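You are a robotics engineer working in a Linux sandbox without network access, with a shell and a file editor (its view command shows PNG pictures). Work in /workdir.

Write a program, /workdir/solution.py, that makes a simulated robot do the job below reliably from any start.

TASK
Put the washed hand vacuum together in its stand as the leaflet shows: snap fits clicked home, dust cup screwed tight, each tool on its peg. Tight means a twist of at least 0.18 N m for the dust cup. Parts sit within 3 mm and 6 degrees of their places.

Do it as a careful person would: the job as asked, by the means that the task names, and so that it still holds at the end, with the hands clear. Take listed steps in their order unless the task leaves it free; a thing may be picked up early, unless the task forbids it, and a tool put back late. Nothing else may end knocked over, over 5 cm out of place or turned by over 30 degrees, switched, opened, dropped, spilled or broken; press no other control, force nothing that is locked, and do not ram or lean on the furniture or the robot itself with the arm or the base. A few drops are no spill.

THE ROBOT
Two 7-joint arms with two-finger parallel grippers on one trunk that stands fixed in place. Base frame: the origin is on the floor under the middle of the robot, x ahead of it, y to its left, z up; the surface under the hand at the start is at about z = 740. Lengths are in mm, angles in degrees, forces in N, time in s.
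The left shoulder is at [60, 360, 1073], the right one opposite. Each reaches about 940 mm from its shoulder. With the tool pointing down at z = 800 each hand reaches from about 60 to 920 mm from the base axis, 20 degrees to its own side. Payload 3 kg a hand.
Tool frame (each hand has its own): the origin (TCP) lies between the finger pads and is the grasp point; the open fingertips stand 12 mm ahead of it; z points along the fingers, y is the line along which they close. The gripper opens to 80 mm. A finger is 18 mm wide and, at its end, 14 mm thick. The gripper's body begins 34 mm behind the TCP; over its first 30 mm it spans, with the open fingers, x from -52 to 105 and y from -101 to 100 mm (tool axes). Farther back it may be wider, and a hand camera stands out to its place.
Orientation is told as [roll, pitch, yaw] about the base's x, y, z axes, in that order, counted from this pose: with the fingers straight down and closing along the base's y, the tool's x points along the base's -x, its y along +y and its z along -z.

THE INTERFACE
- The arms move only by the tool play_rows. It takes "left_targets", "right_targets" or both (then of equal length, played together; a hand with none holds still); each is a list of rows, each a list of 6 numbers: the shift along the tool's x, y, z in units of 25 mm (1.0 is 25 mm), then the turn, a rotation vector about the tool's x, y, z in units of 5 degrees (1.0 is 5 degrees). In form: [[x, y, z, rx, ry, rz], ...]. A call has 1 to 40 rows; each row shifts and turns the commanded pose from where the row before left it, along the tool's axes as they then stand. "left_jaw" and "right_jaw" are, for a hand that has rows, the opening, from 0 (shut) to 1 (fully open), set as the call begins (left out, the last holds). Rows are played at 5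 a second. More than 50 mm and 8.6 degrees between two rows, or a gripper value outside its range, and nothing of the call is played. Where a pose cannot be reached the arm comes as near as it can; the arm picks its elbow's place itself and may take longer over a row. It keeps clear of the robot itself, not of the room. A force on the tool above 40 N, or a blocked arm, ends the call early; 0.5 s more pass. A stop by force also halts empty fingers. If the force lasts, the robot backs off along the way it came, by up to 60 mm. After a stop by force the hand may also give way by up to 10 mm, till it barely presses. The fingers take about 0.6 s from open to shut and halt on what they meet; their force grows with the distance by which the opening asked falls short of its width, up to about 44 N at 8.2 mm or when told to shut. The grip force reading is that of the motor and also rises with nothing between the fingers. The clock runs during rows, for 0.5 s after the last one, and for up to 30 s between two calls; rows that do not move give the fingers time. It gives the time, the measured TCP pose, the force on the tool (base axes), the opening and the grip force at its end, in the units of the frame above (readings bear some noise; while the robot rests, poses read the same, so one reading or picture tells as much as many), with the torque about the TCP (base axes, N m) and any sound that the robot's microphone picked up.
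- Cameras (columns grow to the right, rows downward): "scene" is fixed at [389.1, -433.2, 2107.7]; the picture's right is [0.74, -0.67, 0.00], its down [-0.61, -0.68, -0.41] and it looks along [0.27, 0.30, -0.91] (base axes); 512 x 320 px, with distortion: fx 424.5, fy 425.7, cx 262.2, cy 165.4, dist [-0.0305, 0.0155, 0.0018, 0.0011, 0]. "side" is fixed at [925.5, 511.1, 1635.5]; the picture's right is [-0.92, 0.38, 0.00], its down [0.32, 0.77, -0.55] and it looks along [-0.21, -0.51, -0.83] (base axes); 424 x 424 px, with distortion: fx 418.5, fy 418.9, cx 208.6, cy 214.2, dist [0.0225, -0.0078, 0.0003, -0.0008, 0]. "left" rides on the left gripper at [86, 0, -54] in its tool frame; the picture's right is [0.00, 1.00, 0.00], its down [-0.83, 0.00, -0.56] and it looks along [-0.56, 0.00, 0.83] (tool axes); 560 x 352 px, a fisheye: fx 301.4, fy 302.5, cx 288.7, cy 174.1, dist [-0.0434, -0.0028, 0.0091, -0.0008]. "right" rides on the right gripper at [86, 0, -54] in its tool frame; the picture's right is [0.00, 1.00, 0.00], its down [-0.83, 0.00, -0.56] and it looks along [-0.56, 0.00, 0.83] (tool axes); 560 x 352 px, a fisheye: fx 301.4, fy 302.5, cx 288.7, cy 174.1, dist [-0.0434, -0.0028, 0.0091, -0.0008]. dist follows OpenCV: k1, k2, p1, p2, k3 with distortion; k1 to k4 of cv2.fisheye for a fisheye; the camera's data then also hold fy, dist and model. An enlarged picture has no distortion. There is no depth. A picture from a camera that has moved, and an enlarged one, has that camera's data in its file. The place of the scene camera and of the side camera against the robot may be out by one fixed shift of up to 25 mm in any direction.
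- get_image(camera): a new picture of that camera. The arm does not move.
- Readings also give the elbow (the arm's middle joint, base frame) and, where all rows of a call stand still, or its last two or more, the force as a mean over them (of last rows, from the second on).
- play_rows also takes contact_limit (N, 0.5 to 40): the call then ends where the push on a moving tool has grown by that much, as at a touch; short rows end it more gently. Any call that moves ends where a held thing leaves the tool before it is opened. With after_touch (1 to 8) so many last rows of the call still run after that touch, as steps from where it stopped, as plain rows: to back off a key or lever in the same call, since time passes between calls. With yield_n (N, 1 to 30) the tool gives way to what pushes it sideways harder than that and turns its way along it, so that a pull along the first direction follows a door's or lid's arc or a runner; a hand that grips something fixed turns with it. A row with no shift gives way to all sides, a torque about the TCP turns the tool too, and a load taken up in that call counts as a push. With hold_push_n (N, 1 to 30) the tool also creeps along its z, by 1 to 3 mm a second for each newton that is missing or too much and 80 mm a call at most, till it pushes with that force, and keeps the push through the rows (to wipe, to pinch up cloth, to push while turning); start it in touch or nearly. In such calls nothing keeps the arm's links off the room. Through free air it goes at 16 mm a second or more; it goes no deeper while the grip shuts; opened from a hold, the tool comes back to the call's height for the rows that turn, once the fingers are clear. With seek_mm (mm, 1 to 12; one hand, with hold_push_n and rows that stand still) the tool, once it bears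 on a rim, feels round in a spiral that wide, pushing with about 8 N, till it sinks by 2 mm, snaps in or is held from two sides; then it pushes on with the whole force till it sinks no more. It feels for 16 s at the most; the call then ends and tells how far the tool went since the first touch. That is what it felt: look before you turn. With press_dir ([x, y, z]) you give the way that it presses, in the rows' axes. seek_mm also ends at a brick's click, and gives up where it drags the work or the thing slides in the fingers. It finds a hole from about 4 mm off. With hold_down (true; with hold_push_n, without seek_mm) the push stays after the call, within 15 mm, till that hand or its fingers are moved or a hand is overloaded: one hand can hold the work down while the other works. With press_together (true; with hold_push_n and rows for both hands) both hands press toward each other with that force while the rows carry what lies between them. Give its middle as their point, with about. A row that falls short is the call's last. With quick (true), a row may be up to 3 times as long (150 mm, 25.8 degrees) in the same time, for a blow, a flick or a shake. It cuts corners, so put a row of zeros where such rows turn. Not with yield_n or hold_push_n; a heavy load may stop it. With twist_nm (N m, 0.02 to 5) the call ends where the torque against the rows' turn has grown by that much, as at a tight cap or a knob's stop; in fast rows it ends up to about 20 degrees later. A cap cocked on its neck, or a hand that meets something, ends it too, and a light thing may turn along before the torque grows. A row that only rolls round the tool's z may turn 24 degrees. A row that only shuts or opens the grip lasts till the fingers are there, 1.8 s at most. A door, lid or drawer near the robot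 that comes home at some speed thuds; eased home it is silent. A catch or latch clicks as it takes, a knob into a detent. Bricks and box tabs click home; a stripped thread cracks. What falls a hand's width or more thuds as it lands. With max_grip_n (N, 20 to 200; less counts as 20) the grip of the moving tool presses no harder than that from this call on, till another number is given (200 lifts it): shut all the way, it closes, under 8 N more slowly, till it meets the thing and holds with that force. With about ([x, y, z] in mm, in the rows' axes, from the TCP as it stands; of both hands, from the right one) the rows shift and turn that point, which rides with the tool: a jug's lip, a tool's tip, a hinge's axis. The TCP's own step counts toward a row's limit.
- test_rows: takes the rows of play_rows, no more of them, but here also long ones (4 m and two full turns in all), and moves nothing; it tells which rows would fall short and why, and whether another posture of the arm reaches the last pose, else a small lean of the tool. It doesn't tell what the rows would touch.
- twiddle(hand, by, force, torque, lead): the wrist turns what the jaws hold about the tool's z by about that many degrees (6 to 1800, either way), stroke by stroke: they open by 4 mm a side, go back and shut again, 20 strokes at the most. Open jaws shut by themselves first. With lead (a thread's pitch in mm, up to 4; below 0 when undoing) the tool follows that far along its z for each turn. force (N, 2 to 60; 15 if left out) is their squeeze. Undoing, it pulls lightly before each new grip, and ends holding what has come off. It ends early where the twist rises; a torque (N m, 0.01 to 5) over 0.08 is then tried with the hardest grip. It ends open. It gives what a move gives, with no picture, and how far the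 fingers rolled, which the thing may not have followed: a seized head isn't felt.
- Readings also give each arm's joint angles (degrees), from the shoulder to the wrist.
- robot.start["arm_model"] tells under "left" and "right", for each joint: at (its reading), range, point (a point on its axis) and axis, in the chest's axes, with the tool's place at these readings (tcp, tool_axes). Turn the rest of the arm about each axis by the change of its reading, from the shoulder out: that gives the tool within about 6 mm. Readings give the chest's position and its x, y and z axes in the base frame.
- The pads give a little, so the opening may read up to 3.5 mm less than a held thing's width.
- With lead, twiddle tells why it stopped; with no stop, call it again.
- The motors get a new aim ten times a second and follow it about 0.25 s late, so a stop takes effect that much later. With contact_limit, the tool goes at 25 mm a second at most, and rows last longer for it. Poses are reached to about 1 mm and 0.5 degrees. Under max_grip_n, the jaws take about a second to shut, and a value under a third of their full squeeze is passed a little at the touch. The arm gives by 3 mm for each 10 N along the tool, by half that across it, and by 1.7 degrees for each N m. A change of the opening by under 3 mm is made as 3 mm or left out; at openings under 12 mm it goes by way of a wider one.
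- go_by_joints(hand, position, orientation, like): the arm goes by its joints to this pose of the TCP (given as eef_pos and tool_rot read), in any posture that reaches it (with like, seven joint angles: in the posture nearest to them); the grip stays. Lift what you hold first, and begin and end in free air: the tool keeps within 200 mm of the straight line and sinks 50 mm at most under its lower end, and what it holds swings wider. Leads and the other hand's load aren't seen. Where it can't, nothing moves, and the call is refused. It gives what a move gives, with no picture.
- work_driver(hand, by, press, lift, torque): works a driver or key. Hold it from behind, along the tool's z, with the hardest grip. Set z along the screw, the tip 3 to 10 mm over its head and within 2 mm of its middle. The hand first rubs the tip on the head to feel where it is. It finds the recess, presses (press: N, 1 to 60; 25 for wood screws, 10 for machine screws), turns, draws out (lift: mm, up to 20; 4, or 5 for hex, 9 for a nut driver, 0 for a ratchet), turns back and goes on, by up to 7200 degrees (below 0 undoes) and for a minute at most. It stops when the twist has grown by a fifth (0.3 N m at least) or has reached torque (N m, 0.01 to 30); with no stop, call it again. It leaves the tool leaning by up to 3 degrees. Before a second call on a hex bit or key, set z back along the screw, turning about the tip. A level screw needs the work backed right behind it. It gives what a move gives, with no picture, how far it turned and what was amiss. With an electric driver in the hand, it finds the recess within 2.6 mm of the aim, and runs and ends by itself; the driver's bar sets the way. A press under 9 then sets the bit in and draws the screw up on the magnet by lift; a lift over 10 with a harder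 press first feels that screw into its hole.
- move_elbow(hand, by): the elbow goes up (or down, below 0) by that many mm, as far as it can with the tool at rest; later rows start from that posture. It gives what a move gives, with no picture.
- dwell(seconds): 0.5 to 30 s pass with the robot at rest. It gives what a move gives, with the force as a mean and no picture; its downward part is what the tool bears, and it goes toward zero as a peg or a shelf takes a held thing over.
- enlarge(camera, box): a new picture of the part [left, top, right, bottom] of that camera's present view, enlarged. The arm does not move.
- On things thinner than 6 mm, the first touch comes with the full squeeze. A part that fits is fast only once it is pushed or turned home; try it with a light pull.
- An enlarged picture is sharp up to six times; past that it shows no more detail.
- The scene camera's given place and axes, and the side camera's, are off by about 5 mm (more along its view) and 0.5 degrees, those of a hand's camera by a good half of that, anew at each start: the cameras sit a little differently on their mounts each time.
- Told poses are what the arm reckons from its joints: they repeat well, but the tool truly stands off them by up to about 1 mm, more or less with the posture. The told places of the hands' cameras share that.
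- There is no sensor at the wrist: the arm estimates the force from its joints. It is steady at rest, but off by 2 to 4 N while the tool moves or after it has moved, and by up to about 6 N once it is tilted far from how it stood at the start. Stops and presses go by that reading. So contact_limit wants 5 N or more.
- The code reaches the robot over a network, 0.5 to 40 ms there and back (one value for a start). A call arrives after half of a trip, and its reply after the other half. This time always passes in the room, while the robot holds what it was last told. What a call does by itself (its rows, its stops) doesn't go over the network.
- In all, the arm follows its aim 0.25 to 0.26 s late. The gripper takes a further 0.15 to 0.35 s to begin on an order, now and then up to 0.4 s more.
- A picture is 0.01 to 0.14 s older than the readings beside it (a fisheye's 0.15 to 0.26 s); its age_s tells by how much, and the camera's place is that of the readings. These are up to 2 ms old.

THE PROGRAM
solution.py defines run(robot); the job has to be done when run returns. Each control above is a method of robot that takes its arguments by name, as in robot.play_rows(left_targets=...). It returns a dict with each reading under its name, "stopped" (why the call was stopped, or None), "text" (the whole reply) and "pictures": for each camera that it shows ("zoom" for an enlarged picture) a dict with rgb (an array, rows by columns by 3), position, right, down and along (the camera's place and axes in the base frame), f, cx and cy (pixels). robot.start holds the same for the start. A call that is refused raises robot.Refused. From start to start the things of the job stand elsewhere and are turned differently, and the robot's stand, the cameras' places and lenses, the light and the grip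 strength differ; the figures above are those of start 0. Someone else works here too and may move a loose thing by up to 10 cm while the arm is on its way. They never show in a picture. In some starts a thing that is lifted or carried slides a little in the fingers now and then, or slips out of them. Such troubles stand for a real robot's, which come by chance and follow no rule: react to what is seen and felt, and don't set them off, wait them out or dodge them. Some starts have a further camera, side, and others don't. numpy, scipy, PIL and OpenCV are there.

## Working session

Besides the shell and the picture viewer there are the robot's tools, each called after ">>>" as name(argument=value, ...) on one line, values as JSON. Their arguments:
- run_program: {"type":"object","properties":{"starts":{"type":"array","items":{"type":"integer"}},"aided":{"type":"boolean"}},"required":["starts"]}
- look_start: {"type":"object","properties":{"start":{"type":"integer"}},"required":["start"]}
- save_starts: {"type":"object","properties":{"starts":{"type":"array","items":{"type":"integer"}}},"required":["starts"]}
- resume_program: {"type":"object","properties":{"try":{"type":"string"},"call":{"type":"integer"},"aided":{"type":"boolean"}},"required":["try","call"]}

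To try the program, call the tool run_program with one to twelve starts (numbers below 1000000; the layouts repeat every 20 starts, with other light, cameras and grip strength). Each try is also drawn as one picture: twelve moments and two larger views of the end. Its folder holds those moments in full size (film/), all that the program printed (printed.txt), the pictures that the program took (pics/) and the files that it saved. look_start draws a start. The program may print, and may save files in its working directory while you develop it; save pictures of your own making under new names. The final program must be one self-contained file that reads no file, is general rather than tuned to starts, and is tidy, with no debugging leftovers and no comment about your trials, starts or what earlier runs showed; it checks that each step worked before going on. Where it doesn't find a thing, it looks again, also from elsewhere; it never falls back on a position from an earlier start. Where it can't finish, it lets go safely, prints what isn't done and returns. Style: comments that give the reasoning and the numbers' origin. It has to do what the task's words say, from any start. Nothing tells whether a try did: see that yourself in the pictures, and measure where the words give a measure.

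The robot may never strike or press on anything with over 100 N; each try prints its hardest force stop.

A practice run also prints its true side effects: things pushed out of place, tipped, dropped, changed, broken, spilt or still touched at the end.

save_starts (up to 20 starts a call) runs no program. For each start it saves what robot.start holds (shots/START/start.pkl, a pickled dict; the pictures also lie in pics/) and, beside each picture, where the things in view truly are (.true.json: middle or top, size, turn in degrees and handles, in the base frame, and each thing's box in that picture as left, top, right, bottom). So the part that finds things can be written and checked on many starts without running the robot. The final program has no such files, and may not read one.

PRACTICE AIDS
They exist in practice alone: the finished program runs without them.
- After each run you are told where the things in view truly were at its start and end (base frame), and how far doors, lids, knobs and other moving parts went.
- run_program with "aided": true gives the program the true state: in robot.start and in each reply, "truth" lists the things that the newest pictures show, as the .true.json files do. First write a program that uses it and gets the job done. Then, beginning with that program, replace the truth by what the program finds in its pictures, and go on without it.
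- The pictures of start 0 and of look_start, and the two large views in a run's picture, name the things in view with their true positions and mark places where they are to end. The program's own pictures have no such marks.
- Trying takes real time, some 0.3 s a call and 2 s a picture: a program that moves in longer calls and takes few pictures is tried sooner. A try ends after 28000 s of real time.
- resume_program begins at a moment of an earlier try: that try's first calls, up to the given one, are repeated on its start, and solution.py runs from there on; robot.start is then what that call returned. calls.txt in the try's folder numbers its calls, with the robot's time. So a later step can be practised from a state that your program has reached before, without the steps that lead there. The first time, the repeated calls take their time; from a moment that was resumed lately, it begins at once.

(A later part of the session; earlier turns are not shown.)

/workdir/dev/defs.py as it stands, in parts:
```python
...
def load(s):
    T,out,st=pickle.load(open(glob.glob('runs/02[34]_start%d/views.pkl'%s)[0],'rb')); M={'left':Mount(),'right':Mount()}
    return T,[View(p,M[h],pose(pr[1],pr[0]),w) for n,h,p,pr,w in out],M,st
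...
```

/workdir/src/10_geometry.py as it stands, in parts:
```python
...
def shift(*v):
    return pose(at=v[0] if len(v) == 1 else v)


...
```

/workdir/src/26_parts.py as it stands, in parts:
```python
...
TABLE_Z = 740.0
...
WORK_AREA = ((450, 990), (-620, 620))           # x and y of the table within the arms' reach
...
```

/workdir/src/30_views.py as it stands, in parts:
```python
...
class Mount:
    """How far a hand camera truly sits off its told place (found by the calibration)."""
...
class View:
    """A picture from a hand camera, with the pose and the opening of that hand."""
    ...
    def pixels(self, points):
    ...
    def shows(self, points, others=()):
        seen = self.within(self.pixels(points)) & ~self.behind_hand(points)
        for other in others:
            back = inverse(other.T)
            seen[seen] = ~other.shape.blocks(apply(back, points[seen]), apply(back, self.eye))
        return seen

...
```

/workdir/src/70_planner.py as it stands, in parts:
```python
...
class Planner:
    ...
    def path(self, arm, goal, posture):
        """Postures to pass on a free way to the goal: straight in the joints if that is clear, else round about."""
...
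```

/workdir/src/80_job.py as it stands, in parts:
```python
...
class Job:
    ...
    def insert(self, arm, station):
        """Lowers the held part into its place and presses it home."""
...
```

```bash
cd /workdir && sed -n 1,260p src/80_job.py
```

```text
# ======================================================================================
# The job
# ======================================================================================

# Tool poses (x, y outward, yaw) for looking over the table from above the leaflet and the finished
# vacuum. Each spot shows from several sides. The second round is for things that the first one misses.
SURVEYS = (((700, 450, -90), (720, 180, -90), (640, 100, 0), (720, 30, 90), (700, 250, 90), (580, 350, 0)),
           ((560, 540, 0), (760, 560, -45), (780, 300, -20), (770, 90, 30), (520, 20, 45), (500, 240, 0), (520, 420, 90)))
SURVEY_Z = 1020
PARKING = (420, 420, 1060)

GRIP = 30               # N: pads at this force carry about 40 N of push, more than any snap fit wants
TOUCH = 8               # N: a guarded move ends here, clear of the force reading's 4 N of drift
PRESS = 32              # N: snap fits want up to 25, and the robot stops itself at 40
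STIFFNESS = np.array([6.7, 6.7, 1.7])       # N per mm that the aim lies beyond a blocked tool
TIGHT = 0.45            # N m: the 0.18 asked for, with room for the reading's 0.1 of noise
# Where to aim next when a part lands on a rim: mm toward the camera, which is the less sure direction, and across.
# The steps are as wide as the narrowest chamfer.
SEARCH = 1.2 * np.array([(0, 0), (1, 0), (-1, 0), (0, 1), (0, -1), (2, 0), (-2, 0), (1.5, 1.5), (-1.5, 1.5), (1.5, -1.5), (-1.5, -1.5)])


class Job:
    def __init__(self, robot):
        self.link = Link(robot)
        self.arms = [Arm(self.link, side) for side in ("left", "right")]
        self.bench = Bench()
        self.planner = Planner(self.bench, self.arms)
        self.carrying = None        # the move that is under way
        self.begun = False          # whether anything has been picked up yet
        self.tight = False

    # ---- getting about ----

    def travel(self, arm, goal, posture=None):
        if posture is None:
            (posture,), (cost,) = postures_for(arm.chain, goal[None], np.vstack([SEEDS, arm.joints]))
            if cost == np.inf:
                raise Trouble(f"out of the {arm.side} arm's reach")
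        way = self.planner.path(arm, goal, posture)
        # The robot finds its own way within a hop, so the hops are kept short.
        stops = [joints for a, b in zip(way, way[1:])
                 for joints in np.linspace(a, b, math.ceil(np.abs((b - a) / (30, 30, 30, 30, 45, 45, 70)).max()) + 1)[1:]]
        for joints in stops[:-1]:
            arm.hop(arm.chain.forward(joints[None])[0][0], joints)
        arm.hop(goal, posture)
        arm.play([Arm.STILL] * 3)       # a picture is a quarter of a second old

    def park(self, arm):
        goal = shift(np.array(PARKING) * (1, arm.outward, 1)) @ DOWN
        if apart(arm.T, goal)[0] > 20:
            self.travel(arm, goal)

    def give_way_to(self, arm):
        self.park(next(other for other in self.arms if other is not arm))

    def withdraw(self, arm):
        """Lifts the hand, wherever it is, till it is clear of everything."""
        balls = placed(arm.balls(), np.array([raised(arm.T, rise) for rise in Planner.RISES]))
        free = (self.bench.clearance(balls) > 12) & ((balls[..., 2] - balls[..., 3]).min(1) > OVERHEAD)
        if not free[0]:
            arm.step(0, 0, Planner.RISES[free.argmax() if free.any() else -1], contact_limit=2 * TOUCH)

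    # ---- looking ----

    def survey(self):
        """Maps the table. Parts that are still where the map has them aren't searched for again."""
        bench, views = self.bench, []
        for arm in self.arms:
            self.park(arm)
        for poses in SURVEYS:
            for arm in self.arms:
                for x, y, yaw in poses:
                    self.travel(arm, shift(x, y * arm.outward, SURVEY_Z) @ turn(Z, yaw * arm.outward) @ DOWN)
                    views.append(arm.look())
                self.park(arm)
            if not bench.find_supports(views):
                continue
            bench.calibrate(views, (6, 4, 2.5, 1.5))
            bench.forget_moved(views)
            if self.begun and poses is SURVEYS[0]:
                self.check_seated()
                self.check_seat()
            bench.find_parts(bench.missing(), views)
            bench.calibrate(views, (2.5, 1.5, 1))
            bench.settle()
            if not bench.missing():
                return
        if "stand" not in bench.things:
            raise Trouble("the stand isn't to be seen")

    def go_and_see(self, thing, end_on=False):
        """Brings a hand to where its camera sees the thing well, and gives that arm."""
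        arm, goal, posture = self.planner.viewpoint(thing, end_on)
        self.give_way_to(arm)
        self.travel(arm, goal, posture)
        return arm

    def check_filter(self):
        """Looks onto one end of the loose filter, to tell which of them has the hole."""
        thing = self.bench.things["filter"]
        view = self.go_and_see(thing, end_on=True).look(thing.skin)
        self.confirm(thing, view)
        if wrong_end(thing, view):
            thing.T = thing.T @ about(turn(X, 180), thing.shape.middle)

    def check_seated(self):
        """Looks at each tool on its peg and at the top of the vacuum. What isn't there is to be done again."""
        bench, top_seen = self.bench, False
        for name in bench.seated[::-1]:
            if name in PEG_X or not top_seen:
                if self.sits_home(self.go_and_see(bench.things[name]), name):
                    top_seen |= name not in PEG_X
                else:
                    print(f"The {name} isn't in its place any more.")
                    bench.seated.remove(name)

    def check_seat(self):
        """The part whose turn it is may have got onto its seat, where no search of the table would find it."""
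        bench, name = self.bench, self.bench.due()
        if name in bench.missing():
            bench.things[name] = Thing(name, bench.seat(name))
            self.secure(self.go_and_see(bench.things[name]), name)

    def locate(self, thing, views, slack, axes=np.eye(3), others=None):
        """Fits a thing to enlarged views; tells whether it is there."""
        return refit(thing, views, slack, self.bench.others(thing) if others is None else others, axes) > SEEN[thing.name]

    def confirm(self, thing, view):
        """Makes sure that a resting thing is where the map has it."""
        mapped = Thing(thing.name, thing.T)
        if not self.locate(thing, [view], resting_slack(thing, 1)):
            thing.T = mapped.T
            self.bench.refuted.append(mapped)
            raise Trouble(f"the {thing.name} isn't where it was")

    def sight_load(self, arm, view):
        """Finds how the part lies in the fingers: it can shift along the pads and swivel between them."""
        load = arm.load
        if not self.locate(load, [view], (1, 0.3, 1, 0.5, 2.5, 0.5), arm.T[:3, :3]):
            arm.held = None
            raise Trouble(f"the {load.name} isn't in the fingers as it should be")
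        arm.grip = inverse(arm.T) @ load.T

    def sight_seat(self, name, view, load=()):
        """Finds what the part goes onto, if the view shows it."""
        bench = self.bench
        receiver = bench.things[PARTS[name].onto]
        before, others = receiver.T, [*bench.others(receiver), *load]
        if len(visible_edges(receiver, view, others)) < 40:
            return
        found = self.locate(receiver, [view], (1, 1, 0.3, 0.01, 0.01, 0.01 if receiver.shape.round else 0.2), others=others)
        moved = apply(receiver.T @ inverse(before), bench.seat(name)[:3, 3]) - bench.seat(name)[:3, 3]
        if not found or np.linalg.norm(moved) > 8:
            receiver.T = before
            raise Trouble(f"the {receiver.name} isn't where it was")
        for other in ["stand", *bench.seated]:
            if bench.things[other] is not receiver:
                bench.things[other].T = shift(moved) @ bench.things[other].T

    def mouth(self, name):
        """Points round the top of what the part goes onto."""
        seat = self.bench.seat(name)
        return apply(seat, np.array(list(itertools.product((-26, 26), (-26, 26), (PARTS[name].travel, PARTS[name].travel - 20)))))

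    # ---- taking and leaving ----

    def come_down(self, arm, thing, grasp, station, opening, rises=None):
        """Brings the open hand down over a part, aiming by two pictures on the way."""
        thing.T = station.part
        arm.jaws(opening)
        self.travel(arm, raised(thing.T @ grasp.T, station.rise), station.posture)
        views = []
        for rise in rises or (station.rise, 32):
            arm.reach(raised(thing.T @ grasp.T, rise), contact_limit=TOUCH)
            views.append(arm.look(thing.skin))
            self.confirm(thing, views[-1])
        self.locate(thing, views, resting_slack(thing, 1))

    def pinch_lightly(self, arm, width, least, most):
        """Grips a soft part with a force between these two, so that it stays round.

        The jaws miss the opening asked by up to 1 mm and push with 5.4 N for each mm, and they make no
        small changes. So they open and shut again until the force is right.
        """
        ask = width - 0.4
        for _ in range(25):
            arm.jaws(ask, max_grip_n=200)
            force = arm.reading("grip_force")
            if least < force < most:
                return
            ask += min(force - (least + most) / 2, 4) / 8 if force > least else -0.2 - 0.3 * max(arm.opening - width, 0)
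            arm.jaws(width + 5)
        raise Trouble("the jaws find no light grip")

    def take(self, name, move):
        arm, grasp, thing = move.arm, move.grasp, self.bench.things[name]
        self.give_way_to(arm)
        self.come_down(arm, thing, grasp, move.source, grasp.width + 10)
        arm.reach(thing.T @ grasp.T, pace=5, contact_limit=TOUCH)
        if name == "ring":
            self.pinch_lightly(arm, grasp.width, 0.35, 1.5)
        elif name == "foam":
            self.pinch_lightly(arm, grasp.width - 1.5, 0.9, 2.8)
        else:
            arm.jaws(0, max_grip_n=GRIP)
        if abs(arm.opening - grasp.width) > 4.5:
            raise Trouble(f"the fingers closed to {arm.opening:.0f} mm on the {name}")
        arm.held, arm.held_width, arm.grip = name, arm.opening, inverse(grasp.T)
        self.carrying = move._replace(source=move.source._replace(part=thing.T))
        del self.bench.things[name]
        self.begun = True
        if name == "cup":
            self.tight, self.bench.screwed = False, 0.0
        arm.reach(raised(thing.T @ grasp.T, 14), pace=2)
        arm.reach(raised(thing.T @ grasp.T, move.source.rise))
        self.sight_load(arm, arm.look(arm.load.skin))

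    def let_go(self, arm, rise):
        load = arm.load
        arm.jaws(self.carrying.grasp.width + 7)
        self.bench.things[load.name], arm.held, self.carrying = load, None, None
        arm.reach(raised(arm.aim, rise), contact_limit=2 * TOUCH)

    def put_down(self, arm, station):
        """Leaves the held part on a free place."""
        def tool(rise):
            return raised(station.part, rise) @ inverse(arm.grip)

        self.travel(arm, tool(station.rise), station.posture)
        self.sight_load(arm, arm.look(arm.load.skin))
        arm.reach(tool(12), contact_limit=TOUCH)
        arm.line(tool(-0.5), pace=2, contact_limit=TOUCH)
        name = arm.held
        self.let_go(arm, station.rise)
        self.bench.things[name].T = station.part

    def latched(self, name):
        """Whether all snap fits up to this part have been heard to click, and none to pop open since."""
        due = sum(PARTS[other].snaps for other in {name, *self.bench.seated})
        return self.link.sounds.count("snap") - self.link.sounds.count("pop") >= due

    def press(self, arm, name, idle, force, depth):
        """Pushes straight down, up to that force, by `depth` at most or till the awaited click; then eases off."""
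        start, aim, awaited = arm.T[:3, 3], arm.aim, not self.latched(name)
        for _ in range(16):
            load, moved = arm.force - idle, arm.T[:3, 3] - start
            if load[2] > force - 1 or -moved[2] > depth or awaited and self.latched(name):
                break
            # Under load the arm also gives sideways; that would tip the work, so it is steered back.
            if arm.step(*0.7 * (load / STIFFNESS - moved)[:2], -min(2.5, (force - load[2]) / STIFFNESS[2])):
                break
        arm.line(raised(aim, arm.T[2, 3] - aim[2, 3]))

    def insert(self, arm, station):
        """Lowers the held part into its place and presses it home."""
        name = arm.held
        part = PARTS[name]

        def tool(rise, aside=(0, 0)):
            seat = self.bench.seat(name)
```

```bash
cd /workdir && sed -n 261,500p src/80_job.py; cat dev/debug.py dev/resume.py dev/ed.py dev/fits.py dev/mont.py lg.sh last.sh
```

```text
            return shift(*aside, rise) @ pose(station.part[:3, :3], seat[:3, 3]) @ inverse(arm.grip)

        def look():
            view = arm.look(np.concatenate([arm.load.skin, self.mouth(name)]))
            self.sight_load(arm, view)
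            self.sight_seat(name, view, [arm.load])

        def lower(rise, aside):
            """Goes down to that height over the seat, or till the part bears on something. Gives the height reached."""
            for _ in range(3):
                stopped = arm.line(tool(rise, aside), pace=1.5, contact_limit=TOUCH)
                if not stopped or "left the tool" not in stopped:
                    break
            if name in SOFT and rise > 0:       # these slide in the fingers before the arm feels a rim
                self.sight_load(arm, arm.look(arm.load.skin))
            return arm.load.T[2, 3] - self.bench.seat(name)[2, 3]

        end = RING_DROP if name == "ring" else 0
        self.travel(arm, tool(end + station.rise), station.posture)
        # A hand that leans far has the seat under its camera's chin; it stands back for the first look.
        back = -50 * arm.T[:2, 2] * (arm.T[2, 0] > 0.5)
        arm.reach(tool(end + station.rise, back))
        look()
        arm.reach(tool(end + station.rise))
        toward = unit((apply(arm.T, CAMERA) - arm.load.centre) * (1, 1, 0))
        for aside in SEARCH @ np.array([toward, np.cross(Z, toward)])[:, :2]:
            arm.reach(tool(part.travel + 6), contact_limit=TOUCH)
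            look()
            arm.reach(tool(part.travel + 3, aside), contact_limit=TOUCH)
            idle = arm.force
            gap = lower(max(part.snug - 6, end), aside)
            if gap < part.snug - 3:
                break
            arm.step(0, 0, part.travel + 5 - gap, pace=3)
        else:
            raise Trouble(f"the {name} doesn't go in")
        # From here the part is guided. If it binds, the hand gives way to it; drawn out, it would take the others along.
        for _ in range(3):
            if gap > end + 2:
                self.ease(arm, idle)
                gap = lower(end - 0.5, (arm.aim[:2, 3] - tool(0)[:2, 3]))
        if part.snaps and not self.latched(name):
            self.press(arm, name, idle, PRESS, gap + 4)
        self.let_go(arm, station.rise)

    def tamp(self, name):
        """Presses a part home with the fingertips. Those for the ring and the foam straddle what these are on."""
        thing, opening = self.bench.things[name], dict(ring=42, foam=27).get(name, 0)
        grasp = Grasp(0, shift(0, 0, thing.shape.height) @ DOWN @ shift(0, 0, -12), opening)
        upright = raised(self.bench.seat(name), thing.centre[2] - thing.shape.middle[2] - self.bench.seat(name)[2, 3])
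        choices = self.planner.stations(name, Planner.alike(name, upright), grasp, opening, 28, skip=(name, PARTS[name].onto))
        if not choices:
            raise Trouble(f"no hand can press on the {name}")
        arm, station = min(choices.items(), key=lambda item: item[1].cost)
        self.give_way_to(arm)
        arm.jaws(opening, max_grip_n=200)
        self.travel(arm, raised(station.part @ grasp.T, station.rise), station.posture)
        arm.reach(raised(station.part @ grasp.T, 8), contact_limit=TOUCH)
        idle, home = arm.force, self.bench.seat(name)[2, 3] + thing.shape.height + 12
        arm.step(0, 0, home - 1 - arm.T[2, 3], pace=1.5, contact_limit=TOUCH)
        hard = PARTS[name].snaps or name not in SOFT and not self.latched(name)
        self.press(arm, name, idle, PRESS + 3 if hard else TOUCH, arm.T[2, 3] - home + 3)
        arm.reach(raised(arm.aim, station.rise))
        arm.jaws(40)
        return arm

    def sits_home(self, arm, name):
        """Whether a picture shows the part in its place. The map gets the pose that it shows, or none."""
        bench, thing, seat = self.bench, self.bench.things[name], self.bench.seat(name)
        upright = pose(swing(thing.axis, Z)[:3, :3] @ thing.T[:3, :3], seat[:3, 3])
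        thing.T = upright
        view = arm.look(np.concatenate([thing.skin, apply(raised(upright, PARTS[name].snug), thing.shape.skin), self.mouth(name)]))
        trials = []
        for rise in np.linspace(0, PARTS[name].snug, PARTS[name].snug // 10 + 1):       # it may have stuck on the way
            trial = Thing(name, raised(upright, rise))
            share = refit(trial, [view], (0.3, 0.3, 1.5, 1.5, 1.5, 0.01 if thing.shape.round else 1), bench.others(thing))
            trials.append((share - 0.05 * (rise > 0), trial.T))
        share, thing.T = max(trials, key=lambda trial: trial[0])
        if share < SEEN[name]:
            del bench.things[name]
            return False
        # The task allows 3 mm and 6 degrees; the picture tells them to about 1 mm and 2 degrees.
        if np.linalg.norm(thing.T[:3, 3] - seat[:3, 3]) > 2.5 or angle(thing.axis, Z) > 4.5:
            return False
        thing.T = pose(upright[:3, :3], (*thing.centre[:2], seat[2, 3]))
        return True

    def secure(self, arm, name):
        """Checks a part that has been left on its seat, and presses it home if need be."""
        for tamps in range(3):
            # A tamp is harder than any snap fit wants, so after one the picture is proof enough.
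            if self.sits_home(arm, name) and (self.latched(name) or not PARTS[name].snaps or tamps):
                self.bench.seated.append(name)
                return
            if tamps == 2 or name not in self.bench.things:
                return
            arm = self.tamp(name)

    def install(self, name):
        for _ in range(7):
            if name not in self.bench.things:
                raise Trouble(f"the {name} isn't to be seen")
            if name == "filter":
                self.check_filter()
            what, move, to_seat = self.planner.first_move(name)
            self.take(what, move)
            if to_seat:
                self.insert(move.arm, move.target)
                self.secure(move.arm, name)
                if name in self.bench.seated:
                    return
            else:
                self.put_down(move.arm, move.target)
        raise Trouble(f"the {name} won't go home")

    # ---- the dust cup's thread ----

    def ease(self, arm, idle):
        """Moves a gripping hand sideways till it hardly pushes on the work."""
        load = (arm.force - idle) * (1, 1, 0)
        if np.linalg.norm(load) > 2.5:
            arm.step(load / STIFFNESS)

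    def screw_cup(self):
        """One hand holds the motor, which would turn along in the stand; the other turns the cup."""
        bench = self.bench
        (holder, hold, holding), (turner, twist, turning) = self.planner.screwing()
        motor, cup = bench.things["motor"], bench.things["cup"]
        self.park(turner)
        self.come_down(holder, motor, hold, holding, hold.width + 12, (24, 0))      # from higher up, the cup hides it
        holder.reach(motor.T @ hold.T, pace=5, contact_limit=TOUCH)
        holder_idle = holder.force
        holder.jaws(0, max_grip_n=20)       # slips at about 0.65 N m, so the thread can't be stripped
        if abs(holder.opening - hold.width) > 3.5:
            raise Trouble("the hand missed the motor")
        self.ease(holder, holder_idle)
        self.come_down(turner, cup, twist, turning, twist.width + 8)
        start = cup.T @ twist.T

        def torques():
            return np.array([turner.reading("torque")[2], -holder.reading("torque")[2]])

        def roll(degrees, **limits):
            before = turner.aim
            stopped = turner.line(before @ turn(Z, degrees) @ shift(0, 0, CUP_THREAD * degrees / 360), turn_pace=3, **limits)
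            bench.screwed += apart(before, turner.aim)[1]
            return stopped

        while not self.tight:
            if bench.screwed > 720:
                raise Trouble("the cup's thread doesn't take")
            turner.reach(start, pace=5, turn_pace=8, contact_limit=TOUCH if turner.T[2, 3] > start[2, 3] + 5 else None)
            idle, slack = turner.force, torques()
            turner.jaws(0, max_grip_n=GRIP)
            if abs(turner.opening - twist.width) > 3.5:
                raise Trouble("the hand missed the cup")
            self.ease(turner, idle)
            turner.step(0, 0, -3)        # 5 N, so that the thread catches
            for _ in range(2):
                stopped = roll(STROKE / 2, twist_nm=0.3)
                self.ease(turner, idle)
                # The twist grows by 0.13 N m a degree once the cup is down on the ring.
                for _ in range(8 if stopped or np.mean(torques() - slack) > 0.2 else 0):
                    if np.mean(torques() - slack) > TIGHT:
                        self.tight = True
                        break
                    roll(1.5)
                if self.tight:
                    break
            turner.jaws(twist.width + 8)
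            turner.aim = turner.T
        cup.T = bench.seat("cup")
        turner.reach(raised(turner.aim, turning.rise), contact_limit=2 * TOUCH)
        self.park(turner)
        holder.jaws(hold.width + 12)
        holder.reach(raised(holder.aim, holding.rise), contact_limit=2 * TOUCH)
        if not self.latched("cup"):       # a sideways push has unlatched the motor
            self.tamp("cup")

    # ---- the whole ----

    def recover(self):
        """Frees both hands after trouble, the upper one first. A held part goes back where it came from."""
        for arm in sorted(self.arms, key=lambda arm: -arm.T[2, 3]):
            try:
                if arm.held:
                    self.withdraw(arm)
                    self.put_down(arm, self.carrying.source)
            except Trouble as trouble:
                print(trouble)
            try:
                arm.held = None
                arm.jaws(min(arm.opening + 10, 80))
                self.withdraw(arm)
                self.park(arm)
            except Trouble as trouble:
                print(trouble)

    def undone(self):
        return [f"the {name} isn't in its place" for name in PARTS if name not in self.bench.seated] \
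            + ["the cup isn't screwed tight"] * (not self.tight)

    def work(self):
        self.survey()
        for name in PARTS:
            if name not in self.bench.seated:
                self.install(name)
            if name == "cup" and not self.tight:
                self.screw_cup()
        self.check_seated()
        for arm in self.arms:
            self.park(arm)
        if self.undone():
            raise Trouble("something has come off again")


def run(robot):
    job = Job(robot)
    for _ in range(6):
        try:
            job.work()
            print("The vacuum is put together.")
            return
        except Trouble as trouble:
            print(trouble)
            job.recover()
    print("Not done:", "; ".join(job.undone()))

# ---- debug ----
import time as _time, traceback as _tb, pickle as _pk
_NAMES={'battery pack':'battery','motor unit':'motor','sealing ring':'ring','pleated filter':'filter','foam sleeve':'foam','mesh strainer':'strainer','dust cup':'cup','nose cone':'cone','extension tube':'tube','crevice nozzle':'crevice','dusting brush':'brush','mattress nozzle':'mattress','vacuum stand':'stand'}
_truth={}; _n=[0,0]; _f=[None]; _job=[None]
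def _log(*a):
    if _f[0] is None: _f[0]=open('log.txt','w')
    print(*a,file=_f[0],flush=True)
def _r(v,d=1): return np.round(np.asarray(v,float),d).tolist()
_call=Link.call
def _dcall(self,control,**a):
    _n[0]+=1
    try: r=_call(self,control,**a)
    except Trouble as e: _log(_n[0],control,'REFUSED',e,a); raise
    for t in r.get('truth') or []: _truth[_NAMES.get(t['name'])]=t
    if 'left_eef_pos' in r:
        h=a.get('hand') or ('left' if 'left_targets' in a else 'right')
        extra=[l for l in r['text'].split('\n') if l.startswith('heard')]
        _log(_n[0],control[:4],h[0],'n%d'%len(a.get(h+'_targets',[])),r[h+'_eef_pos'],_r(r[h+'_tool_rot'],1),'F',r[h+'_wrist_force'],'Tz',r[h+'_torque'][2],'w',r[h+'_gripper_width'],r[h+'_grip_force'],(r['stopped'] or '')[:110],*extra, *([_r(np.array(r[h+'_joint angles'])-a['like'],0)] if 'like' in a and np.abs(np.array(r[h+'_joint angles'])-a['like']).max()>5 else []))
    return r
Link.call=_dcall
_refit=refit
def refit(thing,views,slack,others=(),axes=np.eye(3)):
    T0=thing.T; c0=thing.centre
    share=_refit(thing,views,slack,others,axes); _n[1]+=1
    t=_truth.get(thing.name)
    _log('   fit',_n[1],thing.name,'share %.2f'%share,'at',_r(thing.centre),'tilt %.1f'%angle(thing.axis,Z),'moved',_r(thing.centre-c0),'%.1f deg'%apart(T0,thing.T)[1],*(['| truth',_r(t['centre'],0),t['tilt'],'err',_r(thing.centre-t['centre'])] if t else []))
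    v=views[-1]; im=(255*(v.rgb[...,::-1]/255.)**.7).astype(np.uint8).copy()
    for u,w in v.pixels(apply(thing.T,thing.shape.edge_at[visible_edges(thing,v,others)]))[::2]: cv2.circle(im,(int(round(u*16)),int(round(w*16))),12,(0,255,0),-1,cv2.LINE_AA,4)
    cv2.putText(im,'%d %s %.2f'%(_n[1],thing.name,share),(5,20),0,.7,(0,255,255),2)
    cv2.imwrite('fit%03d.jpg'%_n[1],im)
    _pk.dump((thing.name,T0,thing.T,[(cv2.imencode('.png',v.rgb)[1],{k:x for k,x in v.picture.items() if k!='rgb'},v.mount.T,v.tool,v.opening) for v in views],slack,[(o.name,o.T) for o in others if o is not thing],axes,t),open('fit%03d.pkl'%_n[1],'wb'))
    return share
def _wrap(name):
    f=getattr(Job,name)
    def g(self,*a,**k):
        _job[0]=self
        _log('>>',name,*[x if isinstance(x,str) else x.side for x in a if isinstance(x,(str,Arm))],*['cost %.1f rise %d %d grasp %s'%(x.cost,x.source.rise,x.target.rise,_r(np.r_[x.grasp.T[:3,3],x.grasp.T[:3,2]],2)) for x in a if isinstance(x,Move)],'cpu %.0f'%_time.process_time())
        try: r=f(self,*a,**k)
        except Trouble as e: _log('!! TROUBLE in',name,e); raise
        if isinstance(r,(bool,np.bool_)): _log('<<',name,r)
        if name=='survey':
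            for n,t in self.bench.things.items(): _log('   map',n,_r(t.centre),round(angle(t.axis,Z)),*([_r(t.centre-_truth[n]['centre'])] if n in _truth else []))
        if name in('survey','install','screw_cup'):
            _pk.dump((_n[0],{k:(t.name,t.T) for k,t in self.bench.things.items()},self.bench.seated,[a.mount.T for a in self.arms],(self.tight,self.bench.screwed,self.link.sounds)),open('state%04d.pkl'%_n[0],'wb'))
        return r
    setattr(Job,name,g)
for _m in 'survey check_filter check_seated check_seat secure take put_down insert press tamp sits_home install screw_cup recover'.split(): _wrap(_m)

import pickle as _pk2
def prep(robot,state=None):
    old=_pk2.load(open('/workdir/shots/9/start.pkl','rb'))
    st=dict(robot.start)
    for k in ('arm_model','chest axes','chest position'): st.setdefault(k,old[k])
    st['pictures']={h:robot.get_image(camera=h)['pictures'][h] for h in('left','right')}
    robot.start=st
    job=Job(robot)
    if state:
        n,things,seated,mounts,tight=_pk2.load(open('/workdir/runs/'+state,'rb'))
        job.bench.things={k:Thing(*v) for k,v in things.items()}; job.bench.seated=list(seated); job.tight,job.bench.screwed,job.link.sounds=tight; job.begun=bool(seated)
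        for a,m in zip(job.arms,mounts): a.mount.T=m
    return job
def sub(p,old,new,count=1):
    s=open(p).read(); assert old in s,(p,old); open(p,'w').write(s.replace(old,new,count))
def between(p,a,b,new):
    s=open(p).read(); i=s.index(a); j=s.index(b,i) if b else len(s); open(p,'w').write(s[:i]+new+s[j:])
J='src/80_job.py'; B='src/60_bench.py'; P='src/70_planner.py'; A='src/50_arm.py'; V='src/30_views.py'; F='src/35_finder.py'
import sys,pickle,glob,re
sys.path.insert(0,'/workdir/dev')
from defs import *
def load(path):
    name,T0,T,vs,slack,others,axes,t=pickle.load(open(path,'rb'))
    views=[]
    for png,pic,m,tool,op in vs:
        mo=Mount(); mo.T=m
        views.append(View(dict(pic,rgb=cv2.imdecode(png,1)),mo,tool,op))
    return dict(name=name,T0=T0,T=T,views=views,slack=slack,others=[Thing(*o) for o in others],axes=axes,truth=t)
import sys, cv2, numpy as np
def mont(files,out,cols=2,scale=1.0,gain=1.0,label=True):
    ims=[]
    for f in files:
        im=cv2.imread(f) if isinstance(f,str) else f
        im=np.clip(im.astype(np.float32)*gain,0,255).astype(np.uint8)
        if scale!=1: im=cv2.resize(im,None,fx=scale,fy=scale,interpolation=cv2.INTER_CUBIC if scale>1 else cv2.INTER_AREA)
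        if label and isinstance(f,str): cv2.putText(im,'/'.join(f.split('/')[-3::2]),(3,12),0,0.4,(0,255,255),1)
        ims.append(im)
    h=max(i.shape[0] for i in ims); w=max(i.shape[1] for i in ims)
    rows=(len(ims)+cols-1)//cols
    M=np.zeros((rows*h,cols*w,3),np.uint8)
    for k,i in enumerate(ims): M[k//cols*h:k//cols*h+i.shape[0],k%cols*w:k%cols*w+i.shape[1]]=i
    cv2.imwrite(out,M)
if __name__=='__main__':
    mont(sys.argv[5:],sys.argv[1],int(sys.argv[2]),float(sys.argv[3]),float(sys.argv[4]))
#!/bin/bash
# lg.sh RUN [from-regex] [to-regex] : compact log (no hops, no survey moves)
awk -v a="${2:-.}" -v b="${3:-NEVER}" '$0~a{p=1} p&&n++>0&&$0~b{exit} p' runs/$1/log.txt | grep -v '^[0-9]* go_b' | awk '/>> survey/{s=1;print;next} /^(>>|!!|   )/{s=0} !s' | sed -e 's/the force on the tool changed by as much as was asked.*/CONTACT/' -e 's/ | truth / T/' -e 's/share //' -e 's/, /,/g' | cut -c1-170
ls -d runs/* | tail -${1:-1}
```

```bash
cd /workdir && cat > dev/tilts.py <<'E'
import json,glob,collections
for s in range(100,120):
    seen={}
    for f in glob.glob(f'shots/{s}/pics/*.true.json'):
        d=json.load(open(f))
        d=d if isinstance(d,list) else d.get('things') or d.get('truth')
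        for t in d: seen[t['name']]=t
    print(s,[(n,t.get('tilt'),[round(x) for x in t['centre']]) for n,t in seen.items() if t.get('tilt',0)>3 and 'leaf' not in n], len(seen))
E
python dev/tilts.py; ls runs | tail -12; ls runs/031_start2 | head -20; ls runs/031_start2/pics | tail -30; cat dev/defs.py
```

```text
100 [] 0
101 [] 0
102 [] 0
103 [] 0
104 [] 0
105 [] 0
106 [] 0
107 [] 0
108 [] 0
109 [] 0
110 [] 0
111 [] 0
112 [] 0
113 [] 0
114 [] 0
115 [] 0
116 [] 0
117 [] 0
118 [] 0
119 [] 0
024_start118
024_start119
025_start9
026_start9
027_start9
028_start9
029_start9
030_start0
030_start9
031_start0
031_start1
031_start2
calls.txt
film
film.png
fit001.jpg
fit001.pkl
fit002.jpg
fit002.pkl
fit003.jpg
fit003.pkl
fit004.jpg
fit004.pkl
fit005.jpg
fit005.pkl
fit006.jpg
fit006.pkl
fit007.jpg
fit007.pkl
fit008.jpg
fit008.pkl
fit009.jpg
512_zoom.json
512_zoom.png
521_left.json
521_left.png
525_left.json
525_left.png
529_left.json
529_left.png
533_left.json
533_left.png
537_left.json
537_left.png
541_left.json
541_left.png
548_right.json
548_right.png
551_right.json
551_right.png
555_right.json
555_right.png
560_right.json
560_right.png
563_right.json
563_right.png
567_right.json
567_right.png
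574_zoom.json
574_zoom.png
577_zoom.json
577_zoom.png
import sys,pickle,time,glob; sys.path.insert(0,'dev')
from mont import mont
for f in sorted(glob.glob('src/[1-9]*.py')): exec(compile(open(f).read(),f,'exec'))
NAMES={'battery pack':'battery','motor unit':'motor','sealing ring':'ring','pleated filter':'filter','foam sleeve':'foam','mesh strainer':'strainer','dust cup':'cup','nose cone':'cone','extension tube':'tube','crevice nozzle':'crevice','dusting brush':'brush','mattress nozzle':'mattress','vacuum stand':'stand','vacuum parts tray':'tray','nozzle tray':'tray'}
def draw(view,things,others=(),gain=1.0,col=(0,255,0),im=None,r=7):
    if im is None: im=(255*(view.rgb[...,::-1]/255.)**.8).astype(np.uint8).copy()
    for t in things:
        i=visible_edges(t,view,[*things,*others])
        for u,v in view.pixels(apply(t.T,t.shape.edge_at[i])): cv2.circle(im,(int(round(u*16)),int(round(v*16))),r,col,-1,cv2.LINE_AA,4)
    return im
def load(s):
    T,out,st=pickle.load(open(glob.glob('runs/02[34]_start%d/views.pkl'%s)[0],'rb')); M={'left':Mount(),'right':Mount()}
    return T,[View(p,M[h],pose(pr[1],pr[0]),w) for n,h,p,pr,w in out],M,st
class FakeRobot:
    def __init__(s,st): s.start=st
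    class Refused(Exception): pass
```

```bash
cd /workdir && ls shots shots/0 shots/0/* | head -50; export OMP_NUM_THREADS=1; cat > dev/tilts.py <<'E'
import pickle,glob
for s in range(100,120):
    T,out,st=pickle.load(open(glob.glob('runs/02[34]_start%d/views.pkl'%s)[0],'rb'))
    T=T.values() if isinstance(T,dict) else T
    print(s,[(t['name'],t.get('tilt'),[round(x) for x in t['centre']]) for t in T if t.get('tilt',0)>3 and 'leaf' not in t['name']], len(T))
E
python dev/tilts.py
```

```text
shots/0/start.pkl

shots:
0
1
10
11
12
13
14
15
16
17
18
19
2
3
4
5
6
7
8
9

shots/0:
pics
start.pkl

shots/0/pics:
000_left.json
000_left.png
000_left.true.json
000_right.json
000_right.png
000_right.true.json
000_scene.json
000_scene.png
000_scene.true.json
000_side.json
000_side.png
000_side.true.json
100 [('motor unit', 90, [728, 305, 770]), ('pleated filter', 90, [830, 263, 758]), ('dust cup', 90, [845, -308, 771])] 16
101 [('pleated filter', 90, [749, 193, 758]), ('dust cup', 90, [715, -371, 770])] 16
102 [('motor unit', 90, [605, 435, 770]), ('pleated filter', 90, [578, 281, 758]), ('dust cup', 90, [723, -151, 770])] 16
103 [('motor unit', 90, [736, 356, 770]), ('pleated filter', 90, [801, 222, 758])] 16
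104 [('pleated filter', 90, [815, 348, 758]), ('dust cup', 90, [815, -283, 771])] 16
105 [('pleated filter', 90, [830, 199, 758])] 16
106 [('motor unit', 90, [688, 255, 771]), ('pleated filter', 90, [658, 307, 758]), ('dust cup', 90, [727, -350, 770])] 16
107 [('motor unit', 90, [623, 367, 770]), ('pleated filter', 90, [719, 248, 758]), ('dust cup', 90, [727, -257, 770])] 16
108 [('pleated filter', 90, [777, 118, 758]), ('dust cup', 90, [773, -402, 770])] 16
109 [('pleated filter', 90, [740, 171, 758])] 16
110 [('motor unit', 90, [758, 386, 770]), ('pleated filter', 90, [820, 240, 758]), ('dust cup', 90, [790, -214, 770])] 16
111 [('pleated filter', 90, [719, 161, 758]), ('dust cup', 90, [751, -385, 770])] 16
112 [('motor unit', 90, [723, 371, 771]), ('pleated filter', 90, [706, 261, 759])] 16
113 [('motor unit', 90, [702, 345, 770]), ('pleated filter', 90, [778, 186, 758]), ('dust cup', 90, [836, -281, 770])] 16
114 [('pleated filter', 90, [659, 332, 758])] 16
115 [('motor unit', 90, [713, 389, 770]), ('pleated filter', 90, [797, 374, 758])] 16
116 [('motor unit', 90, [675, 382, 770]), ('pleated filter', 90, [736, 244, 758]), ('dust cup', 90, [722, -257, 770])] 16
117 [('motor unit', 90, [647, 260, 770]), ('pleated filter', 90, [752, 230, 758])] 16
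118 [('motor unit', 90, [717, 330, 770]), ('pleated filter', 90, [817, 200, 758]), ('dust cup', 90, [800, -270, 770])] 16
119 [('motor unit', 90, [714, 370, 770]), ('pleated filter', 90, [773, 278, 758]), ('dust cup', 90, [674, -203, 770])] 16
```

```bash
cd /workdir && export OMP_NUM_THREADS=1 OPENBLAS_NUM_THREADS=1; cat > dev/white.py <<'E'
import sys,json; sys.path.insert(0,'dev')
from defs import *
for run in sys.argv[1:]:
    print(run)
    for f in sorted(glob.glob(f'runs/{run}/pics/*_left.png'))[:8]+sorted(glob.glob(f'runs/{run}/pics/*_zoom.png'))[:14]:
        p=json.load(open(f[:-4]+'.json')); p['rgb']=cv2.imread(f)[...,::-1]
        v=View(p,Mount(),shift(0,0,5000),80)
        red, green, blue = np.moveaxis(np.log(cv2.GaussianBlur(v.rgb.astype(np.float32), (0, 0), 1) + 10), 2, 0)
        cues = np.dstack([(red + green + blue) / 3, red - green, blue - green])
        spots = np.dstack(np.meshgrid(*(np.arange(*span, 15.0) for span in WORK_AREA), TABLE_Z)).reshape(-1, 3)
        u, w = v.pixels(spots[v.shows(spots)]).astype(int).T
        table = cues[w, u][cues[w, u, 1] - cues[w, u, 2] < 0.35]
        if len(table): print(f.split('/')[-1], 'L' if p['position'][1]>0 else 'R', len(table), np.round(np.median(table[table[:, 0] >= np.percentile(table[:, 0], 40)], 0),2), v.rgb.mean().round())
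E
python dev/white.py 031_start1 031_start2
```

```text
031_start1
000_left.png L 1944 [ 4.9  -0.02 -0.  ] 101.0
012_left.png L 1819 [ 4.9  -0.02 -0.  ] 99.0
015_left.png L 1674 [ 4.74 -0.02 -0.01] 84.0
020_left.png L 1916 [ 4.87 -0.02 -0.  ] 93.0
025_left.png R 1452 [ 4.91 -0.03  0.  ] 91.0
028_left.png L 979 [ 4.86 -0.05  0.01] 85.0
033_left.png L 1793 [ 4.84 -0.02 -0.  ] 94.0
075_zoom.png L 33 [ 5.06 -0.04  0.01] 81.0
077_zoom.png L 95 [ 5.13 -0.02  0.  ] 87.0
084_zoom.png L 301 [ 5.04 -0.03  0.01] 96.0
087_zoom.png L 915 [ 4.91 -0.03  0.  ] 94.0
091_zoom.png L 514 [ 4.81 -0.03  0.01] 79.0
100_zoom.png L 112 [ 4.74 -0.04  0.01] 80.0
105_zoom.png L 20 [ 4.59 -0.06  0.05] 87.0
108_zoom.png L 89 [ 4.82 -0.02  0.  ] 91.0
114_zoom.png L 412 [ 4.99 -0.05  0.02] 105.0
118_zoom.png L 780 [ 4.96 -0.04  0.01] 101.0
122_zoom.png L 656 [ 4.85 -0.04  0.02] 87.0
138_zoom.png L 395 [ 4.82 -0.03  0.  ] 89.0
031_start2
000_left.png L 2233 [ 5.24 -0.   -0.01] 132.0
011_left.png L 1694 [ 5.1  -0.   -0.02] 122.0
014_left.png L 1833 [ 5.09  0.   -0.02] 111.0
019_left.png L 1790 [ 5.15 -0.   -0.01] 117.0
024_left.png R 1503 [ 5.05 -0.02 -0.01] 109.0
027_left.png L 917 [ 5.16 -0.03 -0.  ] 110.0
032_left.png L 1741 [ 5.14 -0.   -0.01] 121.0
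114_left.png L 1681 [ 5.11 -0.   -0.02] 124.0
073_zoom.png L 34 [ 5.19 -0.04  0.01] 99.0
075_zoom.png L 91 [ 5.22 -0.03  0.01] 99.0
082_zoom.png L 275 [ 5.19 -0.04  0.  ] 111.0
085_zoom.png L 716 [ 5.04 -0.01 -0.01] 114.0
089_zoom.png L 422 [ 4.97 -0.03  0.02] 94.0
097_zoom.png L 107 [ 5.07 -0.04  0.01] 103.0
102_zoom.png L 31 [ 5.2  -0.04  0.01] 127.0
170_zoom.png L 181 [ 5.1  -0.01 -0.  ] 112.0
173_zoom.png L 242 [ 5.1  -0.01 -0.01] 117.0
179_zoom.png L 45 [ 5.25 -0.06  0.02] 138.0
181_zoom.png L 59 [ 5.1  -0.07  0.02] 113.0
187_zoom.png L 239 [ 5.17 -0.06  0.02] 130.0
193_zoom.png L 1152 [ 5.23  0.   -0.01] 131.0
197_zoom.png L 1111 [ 5.11 -0.   -0.01] 114.0
```

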